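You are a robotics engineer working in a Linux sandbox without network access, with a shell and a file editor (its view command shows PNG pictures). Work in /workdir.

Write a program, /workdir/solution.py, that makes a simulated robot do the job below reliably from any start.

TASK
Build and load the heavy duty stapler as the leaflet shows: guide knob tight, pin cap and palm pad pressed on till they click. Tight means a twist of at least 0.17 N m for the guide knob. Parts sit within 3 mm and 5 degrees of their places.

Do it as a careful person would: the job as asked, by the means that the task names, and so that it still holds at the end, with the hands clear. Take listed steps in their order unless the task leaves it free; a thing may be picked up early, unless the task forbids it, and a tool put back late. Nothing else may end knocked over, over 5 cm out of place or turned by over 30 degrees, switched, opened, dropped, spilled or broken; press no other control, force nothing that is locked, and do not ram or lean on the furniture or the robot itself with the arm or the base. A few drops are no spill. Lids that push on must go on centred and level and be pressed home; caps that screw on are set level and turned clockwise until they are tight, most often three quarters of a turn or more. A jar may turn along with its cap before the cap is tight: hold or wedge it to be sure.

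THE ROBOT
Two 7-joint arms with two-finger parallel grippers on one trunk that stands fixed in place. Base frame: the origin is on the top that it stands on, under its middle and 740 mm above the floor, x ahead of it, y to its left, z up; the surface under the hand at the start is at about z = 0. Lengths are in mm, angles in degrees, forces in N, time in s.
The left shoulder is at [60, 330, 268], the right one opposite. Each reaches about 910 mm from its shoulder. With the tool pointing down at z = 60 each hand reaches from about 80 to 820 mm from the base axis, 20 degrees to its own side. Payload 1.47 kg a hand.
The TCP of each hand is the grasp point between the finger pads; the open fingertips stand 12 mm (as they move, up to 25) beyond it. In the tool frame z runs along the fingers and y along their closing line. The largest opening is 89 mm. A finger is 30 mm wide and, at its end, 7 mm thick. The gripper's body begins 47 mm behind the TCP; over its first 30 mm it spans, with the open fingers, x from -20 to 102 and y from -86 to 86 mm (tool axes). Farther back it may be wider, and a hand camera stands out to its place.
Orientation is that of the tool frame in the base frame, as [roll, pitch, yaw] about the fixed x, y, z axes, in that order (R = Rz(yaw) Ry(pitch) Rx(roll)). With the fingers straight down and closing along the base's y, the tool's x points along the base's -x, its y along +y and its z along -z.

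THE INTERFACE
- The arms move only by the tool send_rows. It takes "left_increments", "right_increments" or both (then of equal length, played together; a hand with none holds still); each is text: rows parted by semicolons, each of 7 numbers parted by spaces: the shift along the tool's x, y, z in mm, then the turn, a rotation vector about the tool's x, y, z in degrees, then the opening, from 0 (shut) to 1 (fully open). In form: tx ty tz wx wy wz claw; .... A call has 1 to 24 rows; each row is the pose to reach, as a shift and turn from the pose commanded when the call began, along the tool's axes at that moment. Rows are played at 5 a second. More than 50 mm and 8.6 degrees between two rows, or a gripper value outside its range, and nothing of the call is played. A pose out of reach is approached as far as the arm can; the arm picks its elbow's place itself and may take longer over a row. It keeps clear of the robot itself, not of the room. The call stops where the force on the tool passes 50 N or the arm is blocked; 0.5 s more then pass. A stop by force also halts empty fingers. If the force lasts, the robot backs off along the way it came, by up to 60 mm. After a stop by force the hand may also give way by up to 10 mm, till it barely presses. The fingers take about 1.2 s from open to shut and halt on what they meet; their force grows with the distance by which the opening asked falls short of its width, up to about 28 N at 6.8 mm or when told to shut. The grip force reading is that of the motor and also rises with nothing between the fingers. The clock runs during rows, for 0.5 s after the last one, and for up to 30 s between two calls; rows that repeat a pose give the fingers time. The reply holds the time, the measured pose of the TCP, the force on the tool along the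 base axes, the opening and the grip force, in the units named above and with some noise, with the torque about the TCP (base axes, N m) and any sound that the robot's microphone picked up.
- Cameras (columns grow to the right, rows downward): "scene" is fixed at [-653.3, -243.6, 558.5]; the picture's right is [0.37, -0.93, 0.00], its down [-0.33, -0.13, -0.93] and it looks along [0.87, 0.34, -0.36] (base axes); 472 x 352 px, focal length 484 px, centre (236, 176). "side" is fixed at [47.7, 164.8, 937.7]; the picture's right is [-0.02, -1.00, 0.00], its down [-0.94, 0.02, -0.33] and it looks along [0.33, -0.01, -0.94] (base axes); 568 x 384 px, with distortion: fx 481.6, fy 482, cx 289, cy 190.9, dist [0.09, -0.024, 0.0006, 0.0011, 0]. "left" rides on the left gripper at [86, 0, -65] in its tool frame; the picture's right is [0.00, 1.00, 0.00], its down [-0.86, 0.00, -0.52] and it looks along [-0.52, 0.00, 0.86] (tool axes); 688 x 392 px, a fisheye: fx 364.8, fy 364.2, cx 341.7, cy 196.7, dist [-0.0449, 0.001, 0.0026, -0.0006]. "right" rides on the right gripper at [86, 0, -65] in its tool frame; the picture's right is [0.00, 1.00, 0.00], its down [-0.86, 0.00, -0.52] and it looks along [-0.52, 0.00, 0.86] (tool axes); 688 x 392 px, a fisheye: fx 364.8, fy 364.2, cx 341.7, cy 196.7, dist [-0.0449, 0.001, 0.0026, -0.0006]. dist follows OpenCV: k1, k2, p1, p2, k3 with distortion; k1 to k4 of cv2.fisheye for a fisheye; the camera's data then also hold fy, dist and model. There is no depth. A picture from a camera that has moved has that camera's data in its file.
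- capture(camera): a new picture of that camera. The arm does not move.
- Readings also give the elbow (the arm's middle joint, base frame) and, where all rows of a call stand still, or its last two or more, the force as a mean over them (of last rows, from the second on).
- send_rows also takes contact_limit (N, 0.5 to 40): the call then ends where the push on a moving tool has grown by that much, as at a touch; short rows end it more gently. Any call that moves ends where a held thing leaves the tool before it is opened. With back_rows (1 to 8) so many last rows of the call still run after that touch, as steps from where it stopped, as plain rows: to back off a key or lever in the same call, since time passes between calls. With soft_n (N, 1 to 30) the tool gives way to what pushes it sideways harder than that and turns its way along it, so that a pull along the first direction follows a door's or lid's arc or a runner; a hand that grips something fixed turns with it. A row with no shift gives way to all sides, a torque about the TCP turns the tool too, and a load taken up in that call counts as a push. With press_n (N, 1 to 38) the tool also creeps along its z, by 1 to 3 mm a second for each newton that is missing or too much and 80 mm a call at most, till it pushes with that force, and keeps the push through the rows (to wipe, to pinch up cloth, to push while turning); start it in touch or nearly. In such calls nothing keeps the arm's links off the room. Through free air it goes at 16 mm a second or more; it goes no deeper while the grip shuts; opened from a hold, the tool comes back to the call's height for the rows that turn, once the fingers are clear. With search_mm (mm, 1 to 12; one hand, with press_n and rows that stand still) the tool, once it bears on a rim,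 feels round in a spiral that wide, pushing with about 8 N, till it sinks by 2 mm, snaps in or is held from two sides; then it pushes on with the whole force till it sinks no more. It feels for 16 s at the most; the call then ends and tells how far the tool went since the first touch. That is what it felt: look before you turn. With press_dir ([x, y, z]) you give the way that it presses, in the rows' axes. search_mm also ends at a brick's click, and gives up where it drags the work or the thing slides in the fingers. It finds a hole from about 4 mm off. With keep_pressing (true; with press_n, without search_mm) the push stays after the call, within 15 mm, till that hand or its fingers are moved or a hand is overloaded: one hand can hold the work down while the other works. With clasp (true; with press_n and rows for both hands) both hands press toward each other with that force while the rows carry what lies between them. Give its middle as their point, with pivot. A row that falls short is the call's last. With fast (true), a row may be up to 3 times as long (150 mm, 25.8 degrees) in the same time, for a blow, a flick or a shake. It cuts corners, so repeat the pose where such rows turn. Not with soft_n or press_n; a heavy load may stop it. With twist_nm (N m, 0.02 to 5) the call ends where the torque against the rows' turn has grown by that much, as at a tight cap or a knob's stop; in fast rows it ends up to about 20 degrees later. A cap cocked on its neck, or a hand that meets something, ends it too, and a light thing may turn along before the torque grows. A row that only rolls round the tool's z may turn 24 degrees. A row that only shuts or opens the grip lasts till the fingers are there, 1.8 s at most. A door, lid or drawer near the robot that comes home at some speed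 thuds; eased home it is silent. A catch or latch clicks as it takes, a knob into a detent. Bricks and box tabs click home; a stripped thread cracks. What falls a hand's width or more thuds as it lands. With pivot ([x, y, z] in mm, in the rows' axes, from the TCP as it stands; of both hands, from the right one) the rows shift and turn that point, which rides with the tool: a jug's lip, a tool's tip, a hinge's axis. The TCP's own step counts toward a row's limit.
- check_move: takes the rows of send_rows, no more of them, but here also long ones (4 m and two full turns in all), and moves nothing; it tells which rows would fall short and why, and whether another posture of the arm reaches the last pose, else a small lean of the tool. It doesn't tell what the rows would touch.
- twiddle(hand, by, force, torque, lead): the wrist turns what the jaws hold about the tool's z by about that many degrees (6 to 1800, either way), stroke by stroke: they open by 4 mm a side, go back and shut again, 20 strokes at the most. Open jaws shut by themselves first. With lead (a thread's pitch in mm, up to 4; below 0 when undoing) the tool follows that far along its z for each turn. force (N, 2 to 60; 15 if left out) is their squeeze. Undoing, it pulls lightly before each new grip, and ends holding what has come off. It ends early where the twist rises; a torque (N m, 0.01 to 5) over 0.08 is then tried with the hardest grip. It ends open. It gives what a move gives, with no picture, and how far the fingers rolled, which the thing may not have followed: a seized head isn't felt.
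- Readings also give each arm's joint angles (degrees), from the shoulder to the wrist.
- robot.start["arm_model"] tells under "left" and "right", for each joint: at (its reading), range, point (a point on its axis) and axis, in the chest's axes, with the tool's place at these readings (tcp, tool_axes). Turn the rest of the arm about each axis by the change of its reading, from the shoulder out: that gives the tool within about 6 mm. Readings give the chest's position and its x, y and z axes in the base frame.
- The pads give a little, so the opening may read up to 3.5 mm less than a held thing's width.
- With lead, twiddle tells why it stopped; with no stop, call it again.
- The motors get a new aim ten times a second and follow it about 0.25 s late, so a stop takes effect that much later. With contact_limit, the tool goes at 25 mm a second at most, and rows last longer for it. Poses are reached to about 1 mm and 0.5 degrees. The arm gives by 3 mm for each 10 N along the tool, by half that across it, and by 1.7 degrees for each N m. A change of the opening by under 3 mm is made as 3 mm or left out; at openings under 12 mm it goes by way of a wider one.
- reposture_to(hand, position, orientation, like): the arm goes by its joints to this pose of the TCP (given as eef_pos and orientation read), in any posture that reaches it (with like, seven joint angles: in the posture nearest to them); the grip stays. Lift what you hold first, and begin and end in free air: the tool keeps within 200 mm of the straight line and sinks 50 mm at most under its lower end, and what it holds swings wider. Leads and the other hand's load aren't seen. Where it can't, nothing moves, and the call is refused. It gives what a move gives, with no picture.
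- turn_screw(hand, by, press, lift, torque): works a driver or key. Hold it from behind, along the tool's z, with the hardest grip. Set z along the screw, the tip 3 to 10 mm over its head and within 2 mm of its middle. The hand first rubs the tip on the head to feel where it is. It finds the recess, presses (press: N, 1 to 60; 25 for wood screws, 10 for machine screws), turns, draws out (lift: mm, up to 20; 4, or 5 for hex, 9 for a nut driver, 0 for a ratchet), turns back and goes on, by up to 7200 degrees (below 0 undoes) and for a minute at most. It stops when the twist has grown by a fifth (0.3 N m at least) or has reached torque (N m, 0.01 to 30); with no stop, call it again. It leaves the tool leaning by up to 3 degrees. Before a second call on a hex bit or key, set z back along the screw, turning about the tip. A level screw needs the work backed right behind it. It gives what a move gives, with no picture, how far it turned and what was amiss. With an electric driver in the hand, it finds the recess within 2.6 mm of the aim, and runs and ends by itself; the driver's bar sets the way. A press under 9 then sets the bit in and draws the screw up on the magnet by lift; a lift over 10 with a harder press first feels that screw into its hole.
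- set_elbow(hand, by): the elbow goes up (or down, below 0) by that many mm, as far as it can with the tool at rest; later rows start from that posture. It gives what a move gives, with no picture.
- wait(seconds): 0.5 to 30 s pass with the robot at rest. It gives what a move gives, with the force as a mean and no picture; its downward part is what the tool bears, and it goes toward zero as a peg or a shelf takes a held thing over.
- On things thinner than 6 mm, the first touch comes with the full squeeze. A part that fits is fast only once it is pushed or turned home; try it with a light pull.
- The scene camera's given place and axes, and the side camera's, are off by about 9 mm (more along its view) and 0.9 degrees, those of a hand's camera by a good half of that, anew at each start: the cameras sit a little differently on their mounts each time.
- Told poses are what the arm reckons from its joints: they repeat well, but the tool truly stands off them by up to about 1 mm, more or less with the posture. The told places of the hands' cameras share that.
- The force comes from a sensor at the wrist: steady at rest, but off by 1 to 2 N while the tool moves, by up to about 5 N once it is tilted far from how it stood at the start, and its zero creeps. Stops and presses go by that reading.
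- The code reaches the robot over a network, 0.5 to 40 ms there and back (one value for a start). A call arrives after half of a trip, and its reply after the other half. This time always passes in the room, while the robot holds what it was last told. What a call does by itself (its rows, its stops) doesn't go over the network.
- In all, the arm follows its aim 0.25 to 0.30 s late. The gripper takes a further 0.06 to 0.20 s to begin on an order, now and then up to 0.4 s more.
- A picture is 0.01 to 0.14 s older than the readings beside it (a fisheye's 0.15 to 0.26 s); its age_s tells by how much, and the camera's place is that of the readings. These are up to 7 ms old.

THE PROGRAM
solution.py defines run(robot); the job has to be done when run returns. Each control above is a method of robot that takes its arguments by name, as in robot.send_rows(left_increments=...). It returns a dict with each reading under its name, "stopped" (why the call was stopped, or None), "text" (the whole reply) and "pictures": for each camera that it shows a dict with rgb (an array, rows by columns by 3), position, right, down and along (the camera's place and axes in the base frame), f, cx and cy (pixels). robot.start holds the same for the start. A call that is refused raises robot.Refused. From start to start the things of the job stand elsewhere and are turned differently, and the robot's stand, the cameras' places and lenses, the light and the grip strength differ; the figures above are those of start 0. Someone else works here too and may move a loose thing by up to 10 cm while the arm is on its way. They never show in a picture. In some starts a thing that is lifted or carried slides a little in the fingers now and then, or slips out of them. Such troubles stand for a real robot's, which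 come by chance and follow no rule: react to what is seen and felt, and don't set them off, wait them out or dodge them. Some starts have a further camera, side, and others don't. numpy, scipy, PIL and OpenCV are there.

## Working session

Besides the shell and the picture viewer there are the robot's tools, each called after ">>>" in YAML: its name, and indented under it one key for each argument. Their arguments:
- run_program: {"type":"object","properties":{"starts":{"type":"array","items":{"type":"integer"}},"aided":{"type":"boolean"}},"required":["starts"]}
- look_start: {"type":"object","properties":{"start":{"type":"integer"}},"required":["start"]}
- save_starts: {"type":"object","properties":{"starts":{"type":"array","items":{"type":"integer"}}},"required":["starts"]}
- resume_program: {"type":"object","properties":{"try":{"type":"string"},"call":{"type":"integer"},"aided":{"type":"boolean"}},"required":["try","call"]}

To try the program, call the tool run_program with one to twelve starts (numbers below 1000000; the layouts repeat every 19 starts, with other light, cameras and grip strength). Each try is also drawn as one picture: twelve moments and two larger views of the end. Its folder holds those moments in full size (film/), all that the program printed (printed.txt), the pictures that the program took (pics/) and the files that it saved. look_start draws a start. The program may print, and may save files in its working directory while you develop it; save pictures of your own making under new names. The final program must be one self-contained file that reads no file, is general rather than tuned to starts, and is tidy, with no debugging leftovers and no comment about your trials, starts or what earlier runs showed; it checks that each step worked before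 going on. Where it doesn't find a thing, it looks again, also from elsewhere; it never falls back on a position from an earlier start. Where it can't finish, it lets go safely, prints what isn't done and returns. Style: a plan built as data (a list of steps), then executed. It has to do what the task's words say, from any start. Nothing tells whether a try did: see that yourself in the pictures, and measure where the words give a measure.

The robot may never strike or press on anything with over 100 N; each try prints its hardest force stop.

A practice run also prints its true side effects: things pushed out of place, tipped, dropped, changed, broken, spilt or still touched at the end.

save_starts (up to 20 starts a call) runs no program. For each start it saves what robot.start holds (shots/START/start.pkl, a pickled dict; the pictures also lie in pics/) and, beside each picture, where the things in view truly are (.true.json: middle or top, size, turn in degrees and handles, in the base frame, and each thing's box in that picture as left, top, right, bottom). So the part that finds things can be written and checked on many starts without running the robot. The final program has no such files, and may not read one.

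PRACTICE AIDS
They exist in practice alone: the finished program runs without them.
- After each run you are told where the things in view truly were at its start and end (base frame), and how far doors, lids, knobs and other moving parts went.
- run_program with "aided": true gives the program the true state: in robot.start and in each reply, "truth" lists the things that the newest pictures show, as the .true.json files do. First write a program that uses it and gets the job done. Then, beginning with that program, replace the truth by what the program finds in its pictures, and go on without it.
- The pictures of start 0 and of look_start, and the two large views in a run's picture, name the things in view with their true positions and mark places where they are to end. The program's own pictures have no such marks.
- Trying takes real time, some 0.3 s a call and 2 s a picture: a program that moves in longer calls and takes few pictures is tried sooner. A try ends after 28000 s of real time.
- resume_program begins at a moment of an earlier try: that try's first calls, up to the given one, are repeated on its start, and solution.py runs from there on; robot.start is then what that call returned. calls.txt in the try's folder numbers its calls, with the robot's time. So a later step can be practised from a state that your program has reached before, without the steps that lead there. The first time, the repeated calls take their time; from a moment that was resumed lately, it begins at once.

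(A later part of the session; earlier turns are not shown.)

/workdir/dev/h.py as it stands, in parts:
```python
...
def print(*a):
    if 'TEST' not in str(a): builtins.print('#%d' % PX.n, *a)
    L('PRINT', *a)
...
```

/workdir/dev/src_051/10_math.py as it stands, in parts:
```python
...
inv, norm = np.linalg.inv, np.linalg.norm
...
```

>>> run_program:
  starts: [922204,877980,693910,663266,794538,437777,741170,834009,459945,493009,357183,514324]

```text
start 922204: the program ran to its end; ended at 1880 s after 1301 calls; force stops 0; side effects: none; picture: runs/051_start922204/film.png
truly, at the start (base frame, mm): stapler base middle [331.0, 127.0, 42.0], turned -138.0 degrees; anvil middle [511.0, 464.0, 5.0], turned -98.0 degrees; paper guide middle [590.0, 289.0, 20.0], turned -10.0 degrees; return spring middle [537.0, 239.0, 26.0], turned -167.0 degrees; staple magazine middle [243.0, 51.0, 30.0], turned -135.0 degrees; copper staple strip middle [562.0, 368.0, 6.0], turned -147.0 degrees; copper staple strip middle [480.0, 391.0, 18.0], turned -65.0 degrees; sprung pusher middle [457.0, 176.0, 18.0], turned 165.0 degrees; stapler lever middle [196.0, 9.0, 48.0], turned -135.0 degrees; hinge pin middle [383.0, 333.0, 24.0], turned -45.0 degrees; guide knob middle [495.0, 341.0, 20.0], turned 111.0 degrees; pin cap middle [448.0, 239.0, 16.0], turned -108.0 degrees; palm pad middle [386.0, 263.0, 16.0], turned -135.0 degrees; stapler leaflet middle [505.0, -81.0, 133.0], turned -139.0 degrees; small parts board middle [460.0, 297.0, 13.0], turned -135.0 degrees; long parts board middle [223.0, 32.0, 13.0], turned -135.0 degrees
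truly, at the end (base frame, mm): stapler base middle [331.0, 127.0, 42.0], turned -138.0 degrees; anvil middle [248.0, 218.0, 23.0], turned -138.0 degrees; paper guide middle [279.0, 184.0, 23.0], turned -138.0 degrees; return spring middle [297.0, 164.0, 36.0], turned 155.0 degrees; staple magazine middle [331.0, 126.0, 64.0], turned -137.0 degrees; copper staple strip middle [295.0, 164.0, 67.0], turned -137.0 degrees; copper staple strip middle [264.0, 197.0, 67.0], turned -138.0 degrees; sprung pusher middle [336.0, 121.0, 67.0], turned -137.0 degrees; stapler lever middle [329.0, 128.0, 89.0], turned -138.0 degrees; hinge pin middle [409.0, 38.0, 68.0], turned -48.0 degrees; guide knob middle [279.0, 184.0, 35.0], turned 89.0 degrees; pin cap middle [434.0, 61.0, 68.0], turned -48.0 degrees; palm pad middle [250.0, 214.0, 121.0], turned -143.0 degrees; long parts board middle [223.0, 32.0, 13.0], turned -135.0 degrees; small parts board middle [460.0, 297.0, 13.0], turned -135.0 degrees; stapler leaflet middle [505.0, -81.0, 133.0], turned -139.0 degrees
pin cap: it slipped out of the fingers
The stapler is built and loaded.

start 877980: the program ran to its end; ended at 1695 s after 1188 calls; force stops 0; side effects: none; picture: runs/051_start877980/film.png
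truly, at the start (base frame, mm): stapler base middle [333.0, 136.0, 42.0], turned -131.0 degrees; anvil middle [444.0, 500.0, 5.0], turned 27.0 degrees; paper guide middle [576.0, 285.0, 23.0], turned -81.0 degrees; return spring middle [549.0, 188.0, 9.0], turned 46.0 degrees; staple magazine middle [253.0, 52.0, 30.0], turned -133.0 degrees; copper staple strip middle [510.0, 368.0, 18.0], turned 126.0 degrees; copper staple strip middle [482.0, 320.0, 18.0], turned -135.0 degrees; sprung pusher middle [445.0, 283.0, 19.0], turned -135.0 degrees; stapler lever middle [208.0, 8.0, 48.0], turned -133.0 degrees; hinge pin middle [383.0, 333.0, 24.0], turned -45.0 degrees; guide knob middle [467.0, 180.0, 20.0], turned -135.0 degrees; pin cap middle [436.0, 214.0, 16.0], turned -99.0 degrees; palm pad middle [376.0, 238.0, 16.0], turned 166.0 degrees; stapler leaflet middle [566.0, -17.0, 133.0], turned -139.0 degrees; small parts board middle [460.0, 297.0, 13.0], turned -135.0 degrees; long parts board middle [233.0, 32.0, 13.0], turned -133.0 degrees
truly, at the end (base frame, mm): stapler base middle [333.0, 136.0, 42.0], turned -131.0 degrees; anvil middle [241.0, 217.0, 23.0], turned 49.0 degrees; paper guide middle [275.0, 186.0, 23.0], turned -131.0 degrees; return spring middle [295.0, 170.0, 36.0], turned -64.0 degrees; staple magazine middle [334.0, 135.0, 64.0], turned -131.0 degrees; copper staple strip middle [260.0, 199.0, 67.0], turned 49.0 degrees; copper staple strip middle [294.0, 169.0, 67.0], turned -131.0 degrees; sprung pusher middle [338.0, 131.0, 67.0], turned -131.0 degrees; stapler lever middle [332.0, 137.0, 89.0], turned -131.0 degrees; hinge pin middle [420.0, 56.0, 68.0], turned -41.0 degrees; guide knob middle [275.0, 187.0, 35.0],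 turned -147.0 degrees; pin cap middle [443.0, 81.0, 68.0], turned -41.0 degrees; palm pad middle [244.0, 214.0, 121.0], turned 162.0 degrees; long parts board middle [233.0, 32.0, 13.0], turned -133.0 degrees; small parts board middle [460.0, 297.0, 13.0], turned -135.0 degrees; stapler leaflet middle [566.0, -17.0, 133.0], turned -139.0 degrees
The stapler is built and loaded.

start 693910: the program ran to its end; ended at 1999 s after 1371 calls; force stops 0; side effects: none; picture: runs/051_start693910/film.png
truly, at the start (base frame, mm): stapler base middle [355.0, 145.0, 42.0], turned -138.0 degrees; anvil middle [521.0, 461.0, 5.0], turned -65.0 degrees; paper guide middle [557.0, 270.0, 23.0], turned -135.0 degrees; return spring middle [530.0, 166.0, 9.0], turned 48.0 degrees; staple magazine middle [243.0, 51.0, 30.0], turned -135.0 degrees; copper staple strip middle [515.0, 382.0, 18.0], turned 35.0 degrees; copper staple strip middle [482.0, 320.0, 18.0], turned -135.0 degrees; sprung pusher middle [445.0, 283.0, 19.0], turned -135.0 degrees; stapler lever middle [196.0, 9.0, 48.0], turned -135.0 degrees; hinge pin middle [383.0, 333.0, 24.0], turned -45.0 degrees; guide knob middle [436.0, 156.0, 11.0], turned 143.0 degrees; pin cap middle [424.0, 222.0, 16.0], turned -135.0 degrees; palm pad middle [386.0, 263.0, 16.0], turned -135.0 degrees; stapler leaflet middle [620.0, 21.0, 133.0], turned -133.0 degrees; small parts board middle [460.0, 297.0, 13.0], turned -135.0 degrees; long parts board middle [223.0, 32.0, 13.0], turned -135.0 degrees
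truly, at the end (base frame, mm): stapler base middle [355.0, 145.0, 42.0], turned -138.0 degrees; anvil middle [271.0, 236.0, 23.0], turned 43.0 degrees; paper guide middle [303.0, 202.0, 23.0], turned -138.0 degrees; return spring middle [320.0, 182.0, 36.0], turned 77.0 degrees; staple magazine middle [355.0, 145.0, 64.0], turned -138.0 degrees; copper staple strip middle [289.0, 217.0, 67.0], turned -137.0 degrees; copper staple strip middle [320.0, 184.0, 67.0], turned -137.0 degrees; sprung pusher middle [359.0, 140.0, 67.0], turned -138.0 degrees; stapler lever middle [354.0, 147.0, 89.0], turned -138.0 degrees; hinge pin middle [432.0, 56.0, 68.0], turned -48.0 degrees; guide knob middle [302.0, 202.0, 35.0], turned -107.0 degrees; pin cap middle [457.0, 79.0, 68.0], turned -48.0 degrees; palm pad middle [275.0, 234.0, 121.0], turned -129.0 degrees; small parts board middle [460.0, 297.0, 13.0], turned -135.0 degrees; long parts board middle [223.0, 32.0, 13.0], turned -135.0 degrees
anvil: it is no longer where it was
front strip: it is no longer where it was
The stapler is built and loaded.

start 663266: the program ran to its end; ended at 1822 s after 1250 calls; force stops 0; side effects: none; picture: runs/051_start663266/film.png
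truly, at the start (base frame, mm): stapler base middle [340.0, 146.0, 42.0], turned -128.0 degrees; anvil middle [479.0, 414.0, 13.0], turned 152.0 degrees; paper guide middle [588.0, 293.0, 20.0], turned -96.0 degrees; return spring middle [534.0, 158.0, 9.0], turned 45.0 degrees; staple magazine middle [243.0, 51.0, 30.0], turned -135.0 degrees; copper staple strip middle [519.0, 372.0, 18.0], turned 119.0 degrees; copper staple strip middle [482.0, 320.0, 18.0], turned -135.0 degrees; sprung pusher middle [445.0, 283.0, 19.0], turned -135.0 degrees; stapler lever middle [196.0, 9.0, 48.0], turned -135.0 degrees; hinge pin middle [383.0, 333.0, 24.0], turned -45.0 degrees; guide knob middle [440.0, 152.0, 11.0], turned -78.0 degrees; pin cap middle [408.0, 213.0, 16.0], turned -1.0 degrees; palm pad middle [386.0, 263.0, 16.0], turned -135.0 degrees; stapler leaflet middle [591.0, -7.0, 133.0], turned -136.0 degrees; small parts board middle [460.0, 297.0, 13.0], turned -135.0 degrees; long parts board middle [223.0, 32.0, 13.0], turned -135.0 degrees
truly, at the end (base frame, mm): stapler base middle [340.0, 146.0, 42.0], turned -129.0 degrees; anvil middle [243.0, 223.0, 23.0], turned -128.0 degrees; paper guide middle [279.0, 194.0, 23.0], turned -129.0 degrees; return spring middle [300.0, 177.0, 36.0], turned 29.0 degrees; staple magazine middle [340.0, 145.0, 64.0], turned -129.0 degrees; copper staple strip middle [263.0, 206.0, 67.0], turned 51.0 degrees; copper staple strip middle [299.0, 178.0, 67.0], turned -129.0 degrees; sprung pusher middle [345.0, 141.0, 67.0], turned -128.0 degrees; stapler lever middle [338.0, 148.0, 89.0], turned -128.0 degrees; hinge pin middle [431.0, 71.0, 68.0], turned -39.0 degrees; guide knob middle [279.0, 195.0, 35.0],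 turned -51.0 degrees; pin cap middle [452.0, 98.0, 68.0], turned 141.0 degrees; palm pad middle [246.0, 220.0, 121.0], turned -129.0 degrees; long parts board middle [223.0, 32.0, 13.0], turned -135.0 degrees; small parts board middle [460.0, 297.0, 13.0], turned -135.0 degrees
The stapler is built and loaded.

start 794538: the program ran to its end; ended at 2125 s after 1413 calls; force stops 0; side effects: none; picture: runs/051_start794538/film.png
truly, at the start (base frame, mm): stapler base middle [343.0, 135.0, 42.0], turned -133.0 degrees; anvil middle [437.0, 514.0, 5.0], turned -47.0 degrees; paper guide middle [626.0, 265.0, 14.0], turned 50.0 degrees; return spring middle [546.0, 179.0, 9.0], turned 42.0 degrees; staple magazine middle [243.0, 51.0, 30.0], turned -135.0 degrees; copper staple strip middle [521.0, 381.0, 18.0], turned 6.0 degrees; copper staple strip middle [518.0, 280.0, 18.0], turned 120.0 degrees; sprung pusher middle [445.0, 283.0, 19.0], turned -135.0 degrees; stapler lever middle [196.0, 9.0, 48.0], turned -135.0 degrees; hinge pin middle [383.0, 333.0, 24.0], turned -45.0 degrees; guide knob middle [467.0, 180.0, 20.0], turned -135.0 degrees; pin cap middle [481.0, 222.0, 16.0], turned -93.0 degrees; palm pad middle [409.0, 204.0, 16.0], turned 179.0 degrees; stapler leaflet middle [577.0, -4.0, 133.0], turned -134.0 degrees; small parts board middle [460.0, 297.0, 13.0], turned -135.0 degrees; long parts board middle [223.0, 32.0, 13.0], turned -135.0 degrees
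truly, at the end (base frame, mm): stapler base middle [343.0, 135.0, 42.0], turned -133.0 degrees; anvil middle [253.0, 220.0, 23.0], turned 47.0 degrees; paper guide middle [287.0, 188.0, 23.0], turned -133.0 degrees; return spring middle [305.0, 169.0, 36.0], turned 109.0 degrees; staple magazine middle [342.0, 134.0, 64.0], turned -133.0 degrees; copper staple strip middle [270.0, 201.0, 67.0], turned 48.0 degrees; copper staple strip middle [303.0, 170.0, 67.0], turned 47.0 degrees; sprung pusher middle [346.0, 130.0, 67.0], turned -132.0 degrees; stapler lever middle [341.0, 136.0, 89.0], turned -133.0 degrees; hinge pin middle [427.0, 53.0, 68.0], turned -43.0 degrees; guide knob middle [286.0, 188.0, 35.0], turned -154.0 degrees; pin cap middle [450.0, 77.0, 68.0], turned -43.0 degrees; palm pad middle [256.0, 216.0, 121.0], turned 180.0 degrees; small parts board middle [460.0, 297.0, 13.0], turned -135.0 degrees; long parts board middle [223.0, 32.0, 13.0], turned -135.0 degrees; stapler leaflet middle [577.0, -4.0, 133.0], turned -134.0 degrees
lever: it slipped out of the fingers
The stapler is built and loaded.

start 437777: the program ran to its end; ended at 1563 s after 1091 calls; force stops 0; side effects: none; picture: runs/051_start437777/film.png
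truly, at the start (base frame, mm): stapler base middle [361.0, 145.0, 42.0], turned -134.0 degrees; anvil middle [453.0, 503.0, 5.0], turned 94.0 degrees; paper guide middle [577.0, 299.0, 22.0], turned -98.0 degrees; return spring middle [530.0, 337.0, 26.0], turned 142.0 degrees; staple magazine middle [243.0, 51.0, 30.0], turned -135.0 degrees; copper staple strip middle [483.0, 394.0, 18.0], turned -13.0 degrees; copper staple strip middle [482.0, 320.0, 18.0], turned -135.0 degrees; sprung pusher middle [445.0, 283.0, 19.0], turned -135.0 degrees; stapler lever middle [196.0, 9.0, 48.0], turned -135.0 degrees; hinge pin middle [383.0, 333.0, 24.0], turned -45.0 degrees; guide knob middle [419.0, 203.0, 20.0], turned -83.0 degrees; pin cap middle [520.0, 181.0, 12.0], turned 58.0 degrees; palm pad middle [386.0, 263.0, 16.0], turned -135.0 degrees; stapler leaflet middle [521.0, -73.0, 133.0], turned -133.0 degrees; long parts board middle [223.0, 32.0, 13.0], turned -135.0 degrees; small parts board middle [460.0, 297.0, 13.0], turned -135.0 degrees
truly, at the end (base frame, mm): stapler base middle [361.0, 145.0, 42.0], turned -134.0 degrees; anvil middle [272.0, 232.0, 23.0], turned -134.0 degrees; paper guide middle [305.0, 200.0, 23.0], turned -134.0 degrees; return spring middle [324.0, 181.0, 36.0], turned 94.0 degrees; staple magazine middle [361.0, 145.0, 64.0], turned -133.0 degrees; copper staple strip middle [322.0, 182.0, 67.0], turned -133.0 degrees; copper staple strip middle [290.0, 213.0, 67.0], turned -133.0 degrees; sprung pusher middle [364.0, 141.0, 67.0], turned -133.0 degrees; stapler lever middle [359.0, 147.0, 89.0], turned -134.0 degrees; hinge pin middle [444.0, 62.0, 68.0], turned -44.0 degrees; guide knob middle [305.0, 199.0, 35.0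], turned -96.0 degrees; pin cap middle [468.0, 87.0, 68.0], turned 136.0 degrees; palm pad middle [275.0, 228.0, 121.0], turned -130.0 degrees; small parts board middle [460.0, 297.0, 13.0], turned -135.0 degrees; long parts board middle [223.0, 32.0, 13.0], turned -135.0 degrees; stapler leaflet middle [521.0, -73.0, 133.0], turned -133.0 degrees
The stapler is built and loaded.

start 741170: the program ran to its end; ended at 1683 s after 1157 calls; force stops 0; side effects: none; picture: runs/051_start741170/film.png
truly, at the start (base frame, mm): stapler base middle [337.0, 143.0, 42.0], turned -136.0 degrees; anvil middle [433.0, 495.0, 5.0], turned -95.0 degrees; paper guide middle [565.0, 304.0, 23.0], turned -108.0 degrees; return spring middle [530.0, 361.0, 26.0], turned 106.0 degrees; staple magazine middle [247.0, 52.0, 30.0], turned -136.0 degrees; copper staple strip middle [467.0, 370.0, 18.0], turned 130.0 degrees; copper staple strip middle [482.0, 320.0, 18.0], turned -135.0 degrees; sprung pusher middle [493.0, 243.0, 19.0], turned -20.0 degrees; stapler lever middle [199.0, 10.0, 48.0], turned -136.0 degrees; hinge pin middle [383.0, 333.0, 24.0], turned -45.0 degrees; guide knob middle [514.0, 115.0, 11.0], turned -115.0 degrees; pin cap middle [409.0, 218.0, 16.0], turned -33.0 degrees; palm pad middle [386.0, 263.0, 16.0], turned -135.0 degrees; stapler leaflet middle [565.0, -13.0, 133.0], turned -138.0 degrees; long parts board middle [226.0, 33.0, 13.0], turned -136.0 degrees; small parts board middle [460.0, 297.0, 13.0], turned -135.0 degrees
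truly, at the end (base frame, mm): stapler base middle [337.0, 142.0, 42.0], turned -136.0 degrees; anvil middle [251.0, 231.0, 23.0], turned -136.0 degrees; paper guide middle [283.0, 198.0, 23.0], turned -136.0 degrees; return spring middle [302.0, 179.0, 36.0], turned 59.0 degrees; staple magazine middle [337.0, 143.0, 64.0], turned -135.0 degrees; copper staple strip middle [268.0, 213.0, 67.0], turned 45.0 degrees; copper staple strip middle [300.0, 181.0, 67.0], turned -135.0 degrees; sprung pusher middle [342.0, 138.0, 67.0], turned -135.0 degrees; stapler lever middle [335.0, 144.0, 89.0], turned -135.0 degrees; hinge pin middle [417.0, 57.0, 68.0], turned -46.0 degrees; guide knob middle [283.0, 198.0, 35.0], turned -156.0 degrees; pin cap middle [442.0, 81.0, 68.0], turned 132.0 degrees; palm pad middle [253.0, 228.0, 121.0], turned -134.0 degrees; long parts board middle [226.0, 33.0, 13.0], turned -136.0 degrees; small parts board middle [460.0, 297.0, 13.0], turned -135.0 degrees; stapler leaflet middle [565.0, -13.0, 133.0], turned -138.0 degrees
The stapler is built and loaded.

start 834009: the program ran to its end; ended at 1921 s after 1326 calls; force stops 0; side effects: none; picture: runs/051_start834009/film.png
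truly, at the start (base frame, mm): stapler base middle [347.0, 152.0, 42.0], turned -128.0 degrees; anvil middle [423.0, 493.0, 5.0], turned -99.0 degrees; paper guide middle [596.0, 303.0, 19.0], turned 73.0 degrees; return spring middle [504.0, 217.0, 26.0], turned -135.0 degrees; staple magazine middle [243.0, 51.0, 30.0], turned -135.0 degrees; copper staple strip middle [471.0, 386.0, 18.0], turned 165.0 degrees; copper staple strip middle [462.0, 317.0, 18.0], turned 37.0 degrees; sprung pusher middle [520.0, 342.0, 19.0], turned 60.0 degrees; stapler lever middle [196.0, 9.0, 48.0], turned -135.0 degrees; hinge pin middle [383.0, 333.0, 24.0], turned -45.0 degrees; guide knob middle [496.0, 161.0, 12.0], turned -34.0 degrees; pin cap middle [517.0, 270.0, 16.0], turned 168.0 degrees; palm pad middle [402.0, 264.0, 16.0], turned 44.0 degrees; stapler leaflet middle [518.0, -64.0, 133.0], turned -135.0 degrees; small parts board middle [460.0, 297.0, 13.0], turned -135.0 degrees; long parts board middle [223.0, 32.0, 13.0], turned -135.0 degrees
truly, at the end (base frame, mm): stapler base middle [311.0, 166.0, 42.0], turned -129.0 degrees; anvil middle [215.0, 245.0, 23.0], turned -129.0 degrees; paper guide middle [251.0, 216.0, 23.0], turned -129.0 degrees; return spring middle [272.0, 198.0, 36.0], turned -173.0 degrees; staple magazine middle [311.0, 166.0, 64.0], turned -129.0 degrees; copper staple strip middle [270.0, 199.0, 67.0], turned 51.0 degrees; copper staple strip middle [236.0, 229.0, 67.0], turned 51.0 degrees; sprung pusher middle [316.0, 163.0, 67.0], turned -129.0 degrees; stapler lever middle [309.0, 167.0, 89.0], turned -129.0 degrees; hinge pin middle [401.0, 90.0, 68.0], turned 141.0 degrees; guide knob middle [251.0, 215.0, 35.0], turned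 -51.0 degrees; pin cap middle [422.0, 116.0, 68.0], turned -39.0 degrees; palm pad middle [218.0, 241.0, 121.0], turned 38.0 degrees; long parts board middle [223.0, 32.0, 13.0], turned -135.0 degrees; small parts board middle [459.0, 297.0, 13.0], turned -135.0 degrees
The stapler is built and loaded.

start 459945: the program ran to its end; ended at 2071 s after 1428 calls; force stops 0; side effects: none; picture: runs/051_start459945/film.png
truly, at the start (base frame, mm): stapler base middle [307.0, 98.0, 42.0], turned -140.0 degrees; anvil middle [467.0, 452.0, 5.0], turned -161.0 degrees; paper guide middle [542.0, 266.0, 21.0], turned -164.0 degrees; return spring middle [469.0, 182.0, 26.0], turned -135.0 degrees; staple magazine middle [208.0, 16.0, 30.0], turned -135.0 degrees; copper staple strip middle [462.0, 124.0, 10.0], turned -48.0 degrees; copper staple strip middle [448.0, 348.0, 18.0], turned 117.0 degrees; sprung pusher middle [410.0, 247.0, 19.0], turned -135.0 degrees; stapler lever middle [161.0, -27.0, 48.0], turned -135.0 degrees; hinge pin middle [348.0, 298.0, 24.0], turned -45.0 degrees; guide knob middle [431.0, 144.0, 20.0], turned -135.0 degrees; pin cap middle [389.0, 187.0, 16.0], turned -135.0 degrees; palm pad middle [327.0, 200.0, 13.0], turned 135.0 degrees; stapler leaflet middle [490.0, -107.0, 133.0], turned -137.0 degrees; small parts board middle [424.0, 262.0, 13.0], turned -135.0 degrees; long parts board middle [187.0, -4.0, 13.0], turned -135.0 degrees
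truly, at the end (base frame, mm): stapler base middle [307.0, 98.0, 42.0], turned -140.0 degrees; anvil middle [227.0, 193.0, 23.0], turned -140.0 degrees; paper guide middle [256.0, 158.0, 23.0], turned -140.0 degrees; return spring middle [274.0, 136.0, 36.0], turned -176.0 degrees; staple magazine middle [307.0, 98.0, 64.0], turned -139.0 degrees; copper staple strip middle [272.0, 137.0, 67.0], turned -140.0 degrees; copper staple strip middle [243.0, 172.0, 67.0], turned 40.0 degrees; sprung pusher middle [311.0, 92.0, 67.0], turned -140.0 degrees; stapler lever middle [305.0, 100.0, 89.0], turned -140.0 degrees; hinge pin middle [382.0, 7.0, 68.0], turned 131.0 degrees; guide knob middle [257.0, 158.0, 35.0], turned -139.0 degrees; pin cap middle [408.0, 30.0, 68.0], turned -49.0 degrees; palm pad middle [230.0, 189.0, 121.0], turned 96.0 degrees; small parts board middle [424.0, 262.0, 13.0], turned -135.0 degrees; long parts board middle [187.0, -4.0, 13.0], turned -135.0 degrees; stapler leaflet middle [490.0, -107.0, 133.0], turned -137.0 degrees
magazine: the fingers met something
magazine: the fingers did not close on it
The stapler is built and loaded.

start 493009: the program ran to its end; ended at 1766 s after 1220 calls; force stops 0; side effects: none; picture: runs/051_start493009/film.png
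truly, at the start (base frame, mm): stapler base middle [336.0, 128.0, 42.0], turned -132.0 degrees; anvil middle [458.0, 500.0, 5.0], turned -26.0 degrees; paper guide middle [550.0, 257.0, 23.0], turned -131.0 degrees; return spring middle [437.0, 319.0, 26.0], turned 57.0 degrees; staple magazine middle [243.0, 51.0, 30.0], turned -135.0 degrees; copper staple strip middle [466.0, 275.0, 18.0], turned 155.0 degrees; copper staple strip middle [526.0, 292.0, 18.0], turned -37.0 degrees; sprung pusher middle [469.0, 376.0, 19.0], turned 149.0 degrees; stapler lever middle [196.0, 9.0, 48.0], turned -135.0 degrees; hinge pin middle [372.0, 306.0, 24.0], turned -41.0 degrees; guide knob middle [467.0, 160.0, 20.0], turned -131.0 degrees; pin cap middle [422.0, 199.0, 16.0], turned -131.0 degrees; palm pad middle [380.0, 237.0, 16.0], turned -131.0 degrees; stapler leaflet middle [542.0, -44.0, 133.0], turned -135.0 degrees; long parts board middle [223.0, 32.0, 13.0], turned -135.0 degrees; small parts board middle [451.0, 276.0, 13.0], turned -131.0 degrees
truly, at the end (base frame, mm): stapler base middle [336.0, 128.0, 42.0], turned -132.0 degrees; anvil middle [244.0, 211.0, 23.0], turned -132.0 degrees; paper guide middle [277.0, 180.0, 23.0], turned -132.0 degrees; return spring middle [298.0, 162.0, 36.0], turned 13.0 degrees; staple magazine middle [336.0, 128.0, 64.0], turned -132.0 degrees; copper staple strip middle [263.0, 193.0, 67.0], turned 48.0 degrees; copper staple strip middle [296.0, 163.0, 67.0], turned -132.0 degrees; sprung pusher middle [340.0, 123.0, 67.0], turned -132.0 degrees; stapler lever middle [334.0, 130.0, 89.0], turned -132.0 degrees; hinge pin middle [422.0, 48.0, 68.0], turned -42.0 degrees; guide knob middle [278.0, 180.0, 35.0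], turned -140.0 degrees; pin cap middle [444.0, 73.0, 68.0], turned -42.0 degrees; palm pad middle [247.0, 208.0, 121.0], turned -123.0 degrees; long parts board middle [223.0, 32.0, 13.0], turned -135.0 degrees; small parts board middle [451.0, 276.0, 13.0], turned -131.0 degrees; stapler leaflet middle [542.0, -44.0, 133.0], turned -135.0 degrees
anvil: it is no longer where it was
The stapler is built and loaded.

start 357183: the program ran to its end; ended at 2264 s after 1533 calls; force stops 0; side effects: none; picture: runs/051_start357183/film.png
truly, at the start (base frame, mm): stapler base middle [337.0, 124.0, 42.0], turned -130.0 degrees; anvil middle [424.0, 430.0, 12.0], turned 124.0 degrees; paper guide middle [626.0, 290.0, 14.0], turned 74.0 degrees; return spring middle [505.0, 181.0, 26.0], turned -168.0 degrees; staple magazine middle [243.0, 51.0, 30.0], turned -135.0 degrees; copper staple strip middle [556.0, 343.0, 18.0], turned -43.0 degrees; copper staple strip middle [482.0, 320.0, 18.0], turned -135.0 degrees; sprung pusher middle [445.0, 283.0, 19.0], turned -135.0 degrees; stapler lever middle [196.0, 9.0, 48.0], turned -135.0 degrees; hinge pin middle [383.0, 333.0, 24.0], turned -45.0 degrees; guide knob middle [437.0, 153.0, 11.0], turned 172.0 degrees; pin cap middle [418.0, 207.0, 16.0], turned 142.0 degrees; palm pad middle [386.0, 263.0, 16.0], turned -135.0 degrees; stapler leaflet middle [536.0, -58.0, 133.0], turned -135.0 degrees; long parts board middle [223.0, 32.0, 13.0], turned -135.0 degrees; small parts board middle [460.0, 297.0, 13.0], turned -135.0 degrees
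truly, at the end (base frame, mm): stapler base middle [339.0, 120.0, 42.0], turned -131.0 degrees; anvil middle [246.0, 201.0, 23.0], turned -131.0 degrees; paper guide middle [281.0, 171.0, 23.0], turned -131.0 degrees; return spring middle [300.0, 153.0, 36.0], turned 146.0 degrees; staple magazine middle [340.0, 119.0, 64.0], turned -132.0 degrees; copper staple strip middle [300.0, 154.0, 67.0], turned -133.0 degrees; copper staple strip middle [267.0, 184.0, 67.0], turned -132.0 degrees; sprung pusher middle [345.0, 114.0, 67.0], turned -131.0 degrees; stapler lever middle [336.0, 120.0, 89.0], turned -131.0 degrees; hinge pin middle [426.0, 40.0, 68.0], turned -41.0 degrees; guide knob middle [280.0, 171.0, 35.0], turned -84.0 degrees; pin cap middle [448.0, 66.0, 68.0], turned 139.0 degrees; palm pad middle [247.0, 196.0, 121.0], turned -135.0 degrees; long parts board middle [223.0, 32.0, 13.0], turned -135.0 degrees; small parts board middle [460.0, 297.0, 13.0], turned -135.0 degrees; stapler leaflet middle [536.0, -58.0, 133.0], turned -135.0 degrees
paper guide: it slipped out of the fingers
pin cap: it did not click
The stapler is built and loaded.

start 514324: the program ran to its end; ended at 1870 s after 1304 calls; force stops 0; side effects: none; picture: runs/051_start514324/film.png
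truly, at the start (base frame, mm): stapler base middle [363.0, 147.0, 42.0], turned -133.0 degrees; anvil middle [511.0, 461.0, 5.0], turned -1.0 degrees; paper guide middle [606.0, 273.0, 13.0], turned 84.0 degrees; return spring middle [548.0, 187.0, 9.0], turned 45.0 degrees; staple magazine middle [243.0, 51.0, 30.0], turned -135.0 degrees; copper staple strip middle [486.0, 356.0, 18.0], turned -136.0 degrees; copper staple strip middle [515.0, 262.0, 18.0], turned -132.0 degrees; sprung pusher middle [445.0, 283.0, 19.0], turned -135.0 degrees; stapler lever middle [196.0, 9.0, 48.0], turned -135.0 degrees; hinge pin middle [383.0, 333.0, 24.0], turned -45.0 degrees; guide knob middle [467.0, 180.0, 20.0], turned -135.0 degrees; pin cap middle [424.0, 222.0, 16.0], turned -135.0 degrees; palm pad middle [386.0, 263.0, 16.0], turned -135.0 degrees; stapler leaflet middle [556.0, -25.0, 133.0], turned -135.0 degrees; small parts board middle [460.0, 297.0, 13.0], turned -135.0 degrees; long parts board middle [223.0, 32.0, 13.0], turned -135.0 degrees
truly, at the end (base frame, mm): stapler base middle [363.0, 147.0, 42.0], turned -133.0 degrees; anvil middle [272.0, 231.0, 23.0], turned 48.0 degrees; paper guide middle [305.0, 200.0, 23.0], turned -133.0 degrees; return spring middle [326.0, 182.0, 36.0], turned 70.0 degrees; staple magazine middle [363.0, 147.0, 64.0], turned -133.0 degrees; copper staple strip middle [291.0, 213.0, 67.0], turned -133.0 degrees; copper staple strip middle [324.0, 182.0, 67.0], turned -132.0 degrees; sprung pusher middle [367.0, 142.0, 67.0], turned -133.0 degrees; stapler lever middle [361.0, 149.0, 89.0], turned -133.0 degrees; hinge pin middle [447.0, 65.0, 68.0], turned -43.0 degrees; guide knob middle [305.0, 200.0, 35.0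], turned -151.0 degrees; pin cap middle [470.0, 90.0, 68.0], turned -43.0 degrees; palm pad middle [275.0, 229.0, 121.0], turned -143.0 degrees; small parts board middle [460.0, 297.0, 13.0], turned -135.0 degrees; long parts board middle [223.0, 32.0, 13.0], turned -135.0 degrees; stapler leaflet middle [556.0, -25.0, 133.0], turned -135.0 degrees
return spring: it slipped out of the fingers
The stapler is built and loaded.
```

```bash
cd /workdir; cat dev/v1.py; ls runs/051_start357183; python3 dev/v1.py 051
```

```text
import sys,glob,re,numpy as np
for d in sorted(glob.glob('/workdir/runs/%s_*'%sys.argv[1])):
    try: log=open(d+'/log.txt').read(); C=open(d+'/mycalls.txt').read().splitlines()
    except: continue
    st={int(m[2]):int(m[1]) for m in re.finditer(r'#(\d+) .* STEP (\d+)',log)}
    R=[(int(l.split()[0]),np.array(re.search(r' f\[([^\]]*)\]',l)[1].split(),float),np.array(re.search(r' t\[([^\]]*)\]',l)[1].split(),float),l) for l in C]
    K=[r for r in R if st[2]<r[0]<st[3]]; i=max(k for k,r in enumerate(K) if 'twist_nm' in r[3]); z=[r for r in K[:i] if ' wait' in r[3]][-1][2][2]
    tw=np.array([r[2][2]-z for r in K[i+1:i+26]]); m=np.convolve(tw,np.ones(6)/6,'valid').max()
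    f=lambda a,b:max(np.linalg.norm(r[1]) for r in R if a<r[0]<b)
    print(d[-7:],'twist %.2f'%(m/100),'maxF before cap %.0f cap %.0f pad %.0f'%(f(0,st[10]),f(st[10],st[11]),f(st[11],1e9)),re.findall(r'heard (.*)',log))
calls.txt
film
film.png
pics
printed.txt
solution.py
```

View /workdir/runs/051_start357183/film.png

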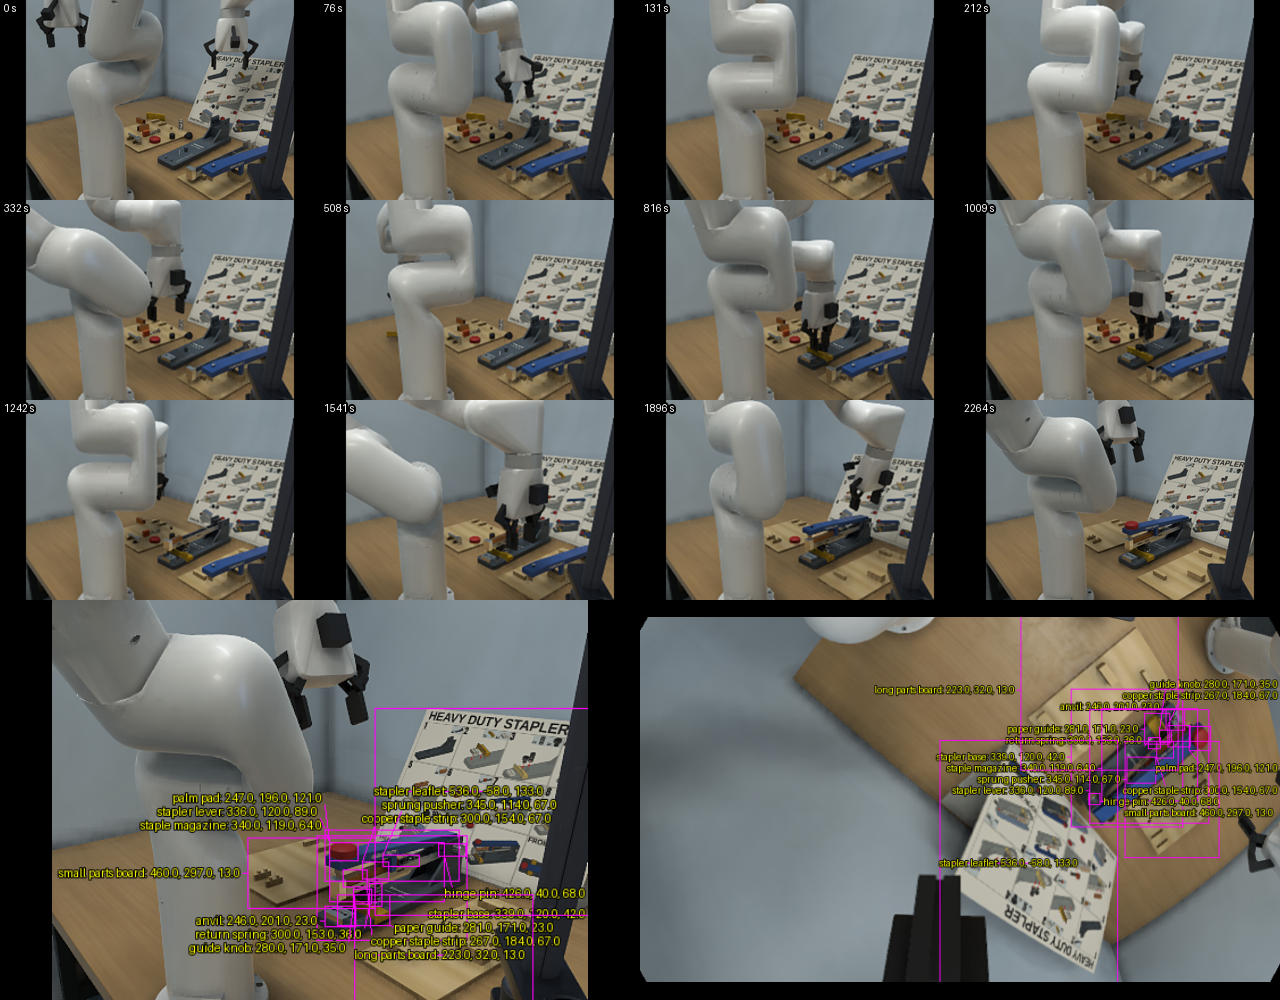

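```bash
cd /workdir && cat > dev/end51.py <<'E'
import numpy as np
N="anvil guide spring magazine stripA stripB pusher lever pin knob cap pad".split()
D={
922204:((331,127,-138),[(248,218,23,-138),(279,184,23,-138),(297,164,36,0),(331,126,64,-137),(264,197,67,-138),(295,164,67,-137),(336,121,67,-137),(329,128,89,-138),(409,38,68,-48),(279,184,35,0),(434,61,68,-48),(250,214,121,0)]),
877980:((333,136,-131),[(241,217,23,49),(275,186,23,-131),(295,170,36,0),(334,135,64,-131),(260,199,67,49),(294,169,67,-131),(338,131,67,-131),(332,137,89,-131),(420,56,68,-41),(275,187,35,0),(443,81,68,-41),(244,214,121,0)]),
693910:((355,145,-138),[(271,236,23,43),(303,202,23,-138),(320,182,36,0),(355,145,64,-138),(289,217,67,-137),(320,184,67,-137),(359,140,67,-138),(354,147,89,-138),(432,56,68,-48),(302,202,35,0),(457,79,68,-48),(275,234,121,0)]),
663266:((340,146,-129),[(243,223,23,-128),(279,194,23,-129),(300,177,36,0),(340,145,64,-129),(263,206,67,51),(299,178,67,-129),(345,141,67,-128),(338,148,89,-128),(431,71,68,-39),(279,195,35,0),(452,98,68,141),(246,220,121,0)]),
794538:((343,135,-133),[(253,220,23,47),(287,188,23,-133),(305,169,36,0),(342,134,64,-133),(270,201,67,48),(303,170,67,47),(346,130,67,-132),(341,136,89,-133),(427,53,68,-43),(286,188,35,0),(450,77,68,-43),(256,216,121,0)]),
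437777:((361,145,-134),[(272,232,23,-134),(305,200,23,-134),(324,181,36,0),(361,145,64,-133),(290,213,67,-133),(322,182,67,-133),(364,141,67,-133),(359,147,89,-134),(444,62,68,-44),(305,199,35,0),(468,87,68,136),(275,228,121,0)]),
741170:((337,142,-136),[(251,231,23,-136),(283,198,23,-136),(302,179,36,0),(337,143,64,-135),(268,213,67,45),(300,181,67,-135),(342,138,67,-135),(335,144,89,-135),(417,57,68,-46),(283,198,35,0),(442,81,68,132),(253,228,121,0)]),
834009:((311,166,-129),[(215,245,23,-129),(251,216,23,-129),(272,198,36,0),(311,166,64,-129),(236,229,67,51),(270,199,67,51),(316,163,67,-129),(309,167,89,-129),(401,90,68,141),(251,215,35,0),(422,116,68,-39),(218,241,121,0)]),
459945:((307,98,-140),[(227,193,23,-140),(256,158,23,-140),(274,136,36,0),(307,98,64,-139),(243,172,67,40),(272,137,67,-140),(311,92,67,-140),(305,100,89,-140),(382,7,68,131),(257,158,35,0),(408,30,68,-49),(230,189,121,0)]),
493009:((336,128,-132),[(244,211,23,-132),(277,180,23,-132),(298,162,36,0),(336,128,64,-132),(263,193,67,48),(296,163,67,-132),(340,123,67,-132),(334,130,89,-132),(422,48,68,-42),(278,180,35,0),(444,73,68,-42),(247,208,121,0)]),
357183:((339,120,-131),[(246,201,23,-131),(281,171,23,-131),(300,153,36,0),(340,119,64,-132),(267,184,67,-132),(300,154,67,-133),(345,114,67,-131),(336,120,89,-131),(426,40,68,-41),(280,171,35,0),(448,66,68,139),(247,196,121,0)]),
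514324:((363,147,-133),[(272,231,23,48),(305,200,23,-133),(326,182,36,0),(363,147,64,-133),(291,213,67,-133),(324,182,67,-132),(367,142,67,-133),(361,149,89,-133),(447,65,68,-43),(305,200,35,0),(470,90,68,-43),(275,229,121,0)]),
}
H=np.array([(0,-124,23),(0,-78,23),(0,-51,36),(0,0,64),(0,-98.2,67),(0,-52.8,67),(0,6.2,67.5),(0,-2.5,89),(1.6,118,68),(0,-78,35),(-31.5,118,68),(0,-119.5,121.5)])
for s,((x,y,a),P) in D.items():
    P=np.array(P,float); t=np.radians(a); R=np.array([[np.cos(t),-np.sin(t)],[np.sin(t),np.cos(t)]])
    L=np.c_[(P[:,:2]-(x,y))@R,P[:,2]]; e=np.linalg.norm(L-H,axis=1)
    da=[(p[3]-a+45)%90-45 for p in P if p[3]]
    print(s,'worst %.1f mm (%s), worst turn %.0f'%(e.max(),N[e.argmax()],np.abs(da).max()), e.round(1))
E
python3 dev/end51.py; head -5 runs/051_start357183/calls.txt | cut -c1-300; cat runs/051_start357183/printed.txt; ls runs/051_start357183/pics | head -5;  ls runs/051_start357183/pics | wc -l
```

```text
922204 worst 3.2 mm (stripA), worst turn 1 [1.2 1.  0.9 1.  3.2 2.3 1.7 0.9 0.3 1.  0.9 2.1]
877980 worst 1.8 mm (stripB), worst turn 0 [1.6 1.5 0.7 1.4 1.8 1.8 1.1 1.1 1.7 0.9 1.4 1.3]
693910 worst 1.5 mm (anvil), worst turn 1 [1.5 1.  1.3 0.  1.  0.4 0.7 0.7 0.8 1.3 0.7 0.5]
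663266 worst 1.9 mm (stripA), worst turn 1 [1.2 1.2 1.2 1.  1.9 1.2 1.2 0.4 0.6 0.4 1.8 1.7]
794538 worst 1.8 mm (pusher), worst turn 1 [0.8 1.1 1.1 1.4 1.5 1.7 1.8 0.7 1.3 0.2 1.  0.8]
437777 worst 1.6 mm (pusher), worst turn 1 [0.9 0.8 0.7 0.  0.4 1.1 1.6 0.3 0.8 0.2 1.3 0.5]
741170 worst 2.0 mm (cap), worst turn 2 [0.2 0.2 0.5 1.  0.9 1.1 1.  0.3 1.3 0.2 2.  1.1]
834009 worst 1.8 mm (stripA), worst turn 0 [1.  1.1 0.6 0.  1.8 0.2 1.  0.6 0.9 0.6 0.6 0.6]
459945 worst 2.4 mm (cap), worst turn 1 [0.3 0.9 1.1 0.  1.5 1.8 1.3 0.4 0.6 0.3 2.4 0.8]
493009 worst 1.2 mm (pusher), worst turn 0 [0.2 1.1 0.2 0.  0.7 0.8 1.2 0.4 0.6 0.2 0.9 0.5]
357183 worst 3.0 mm (pad), worst turn 2 [0.7 0.9 0.7 1.4 2.2 1.1 2.4 2.  1.7 0.2 0.8 3. ]
514324 worst 1.3 mm (pin), worst turn 1 [0.6 1.  0.4 0.  1.  1.1 1.1 0.3 1.3 1.  0.9 0.9]
1 1.9 s reposture_to
2 4.3 s reposture_to
3 5.3 s wait
4 6.3 s wait
5 6.3 s capture
paper guide: it slipped out of the fingers
pin cap: it did not click
The stapler is built and loaded.
000_left.json
000_left.png
000_right.json
000_right.png
000_scene.json
446
```

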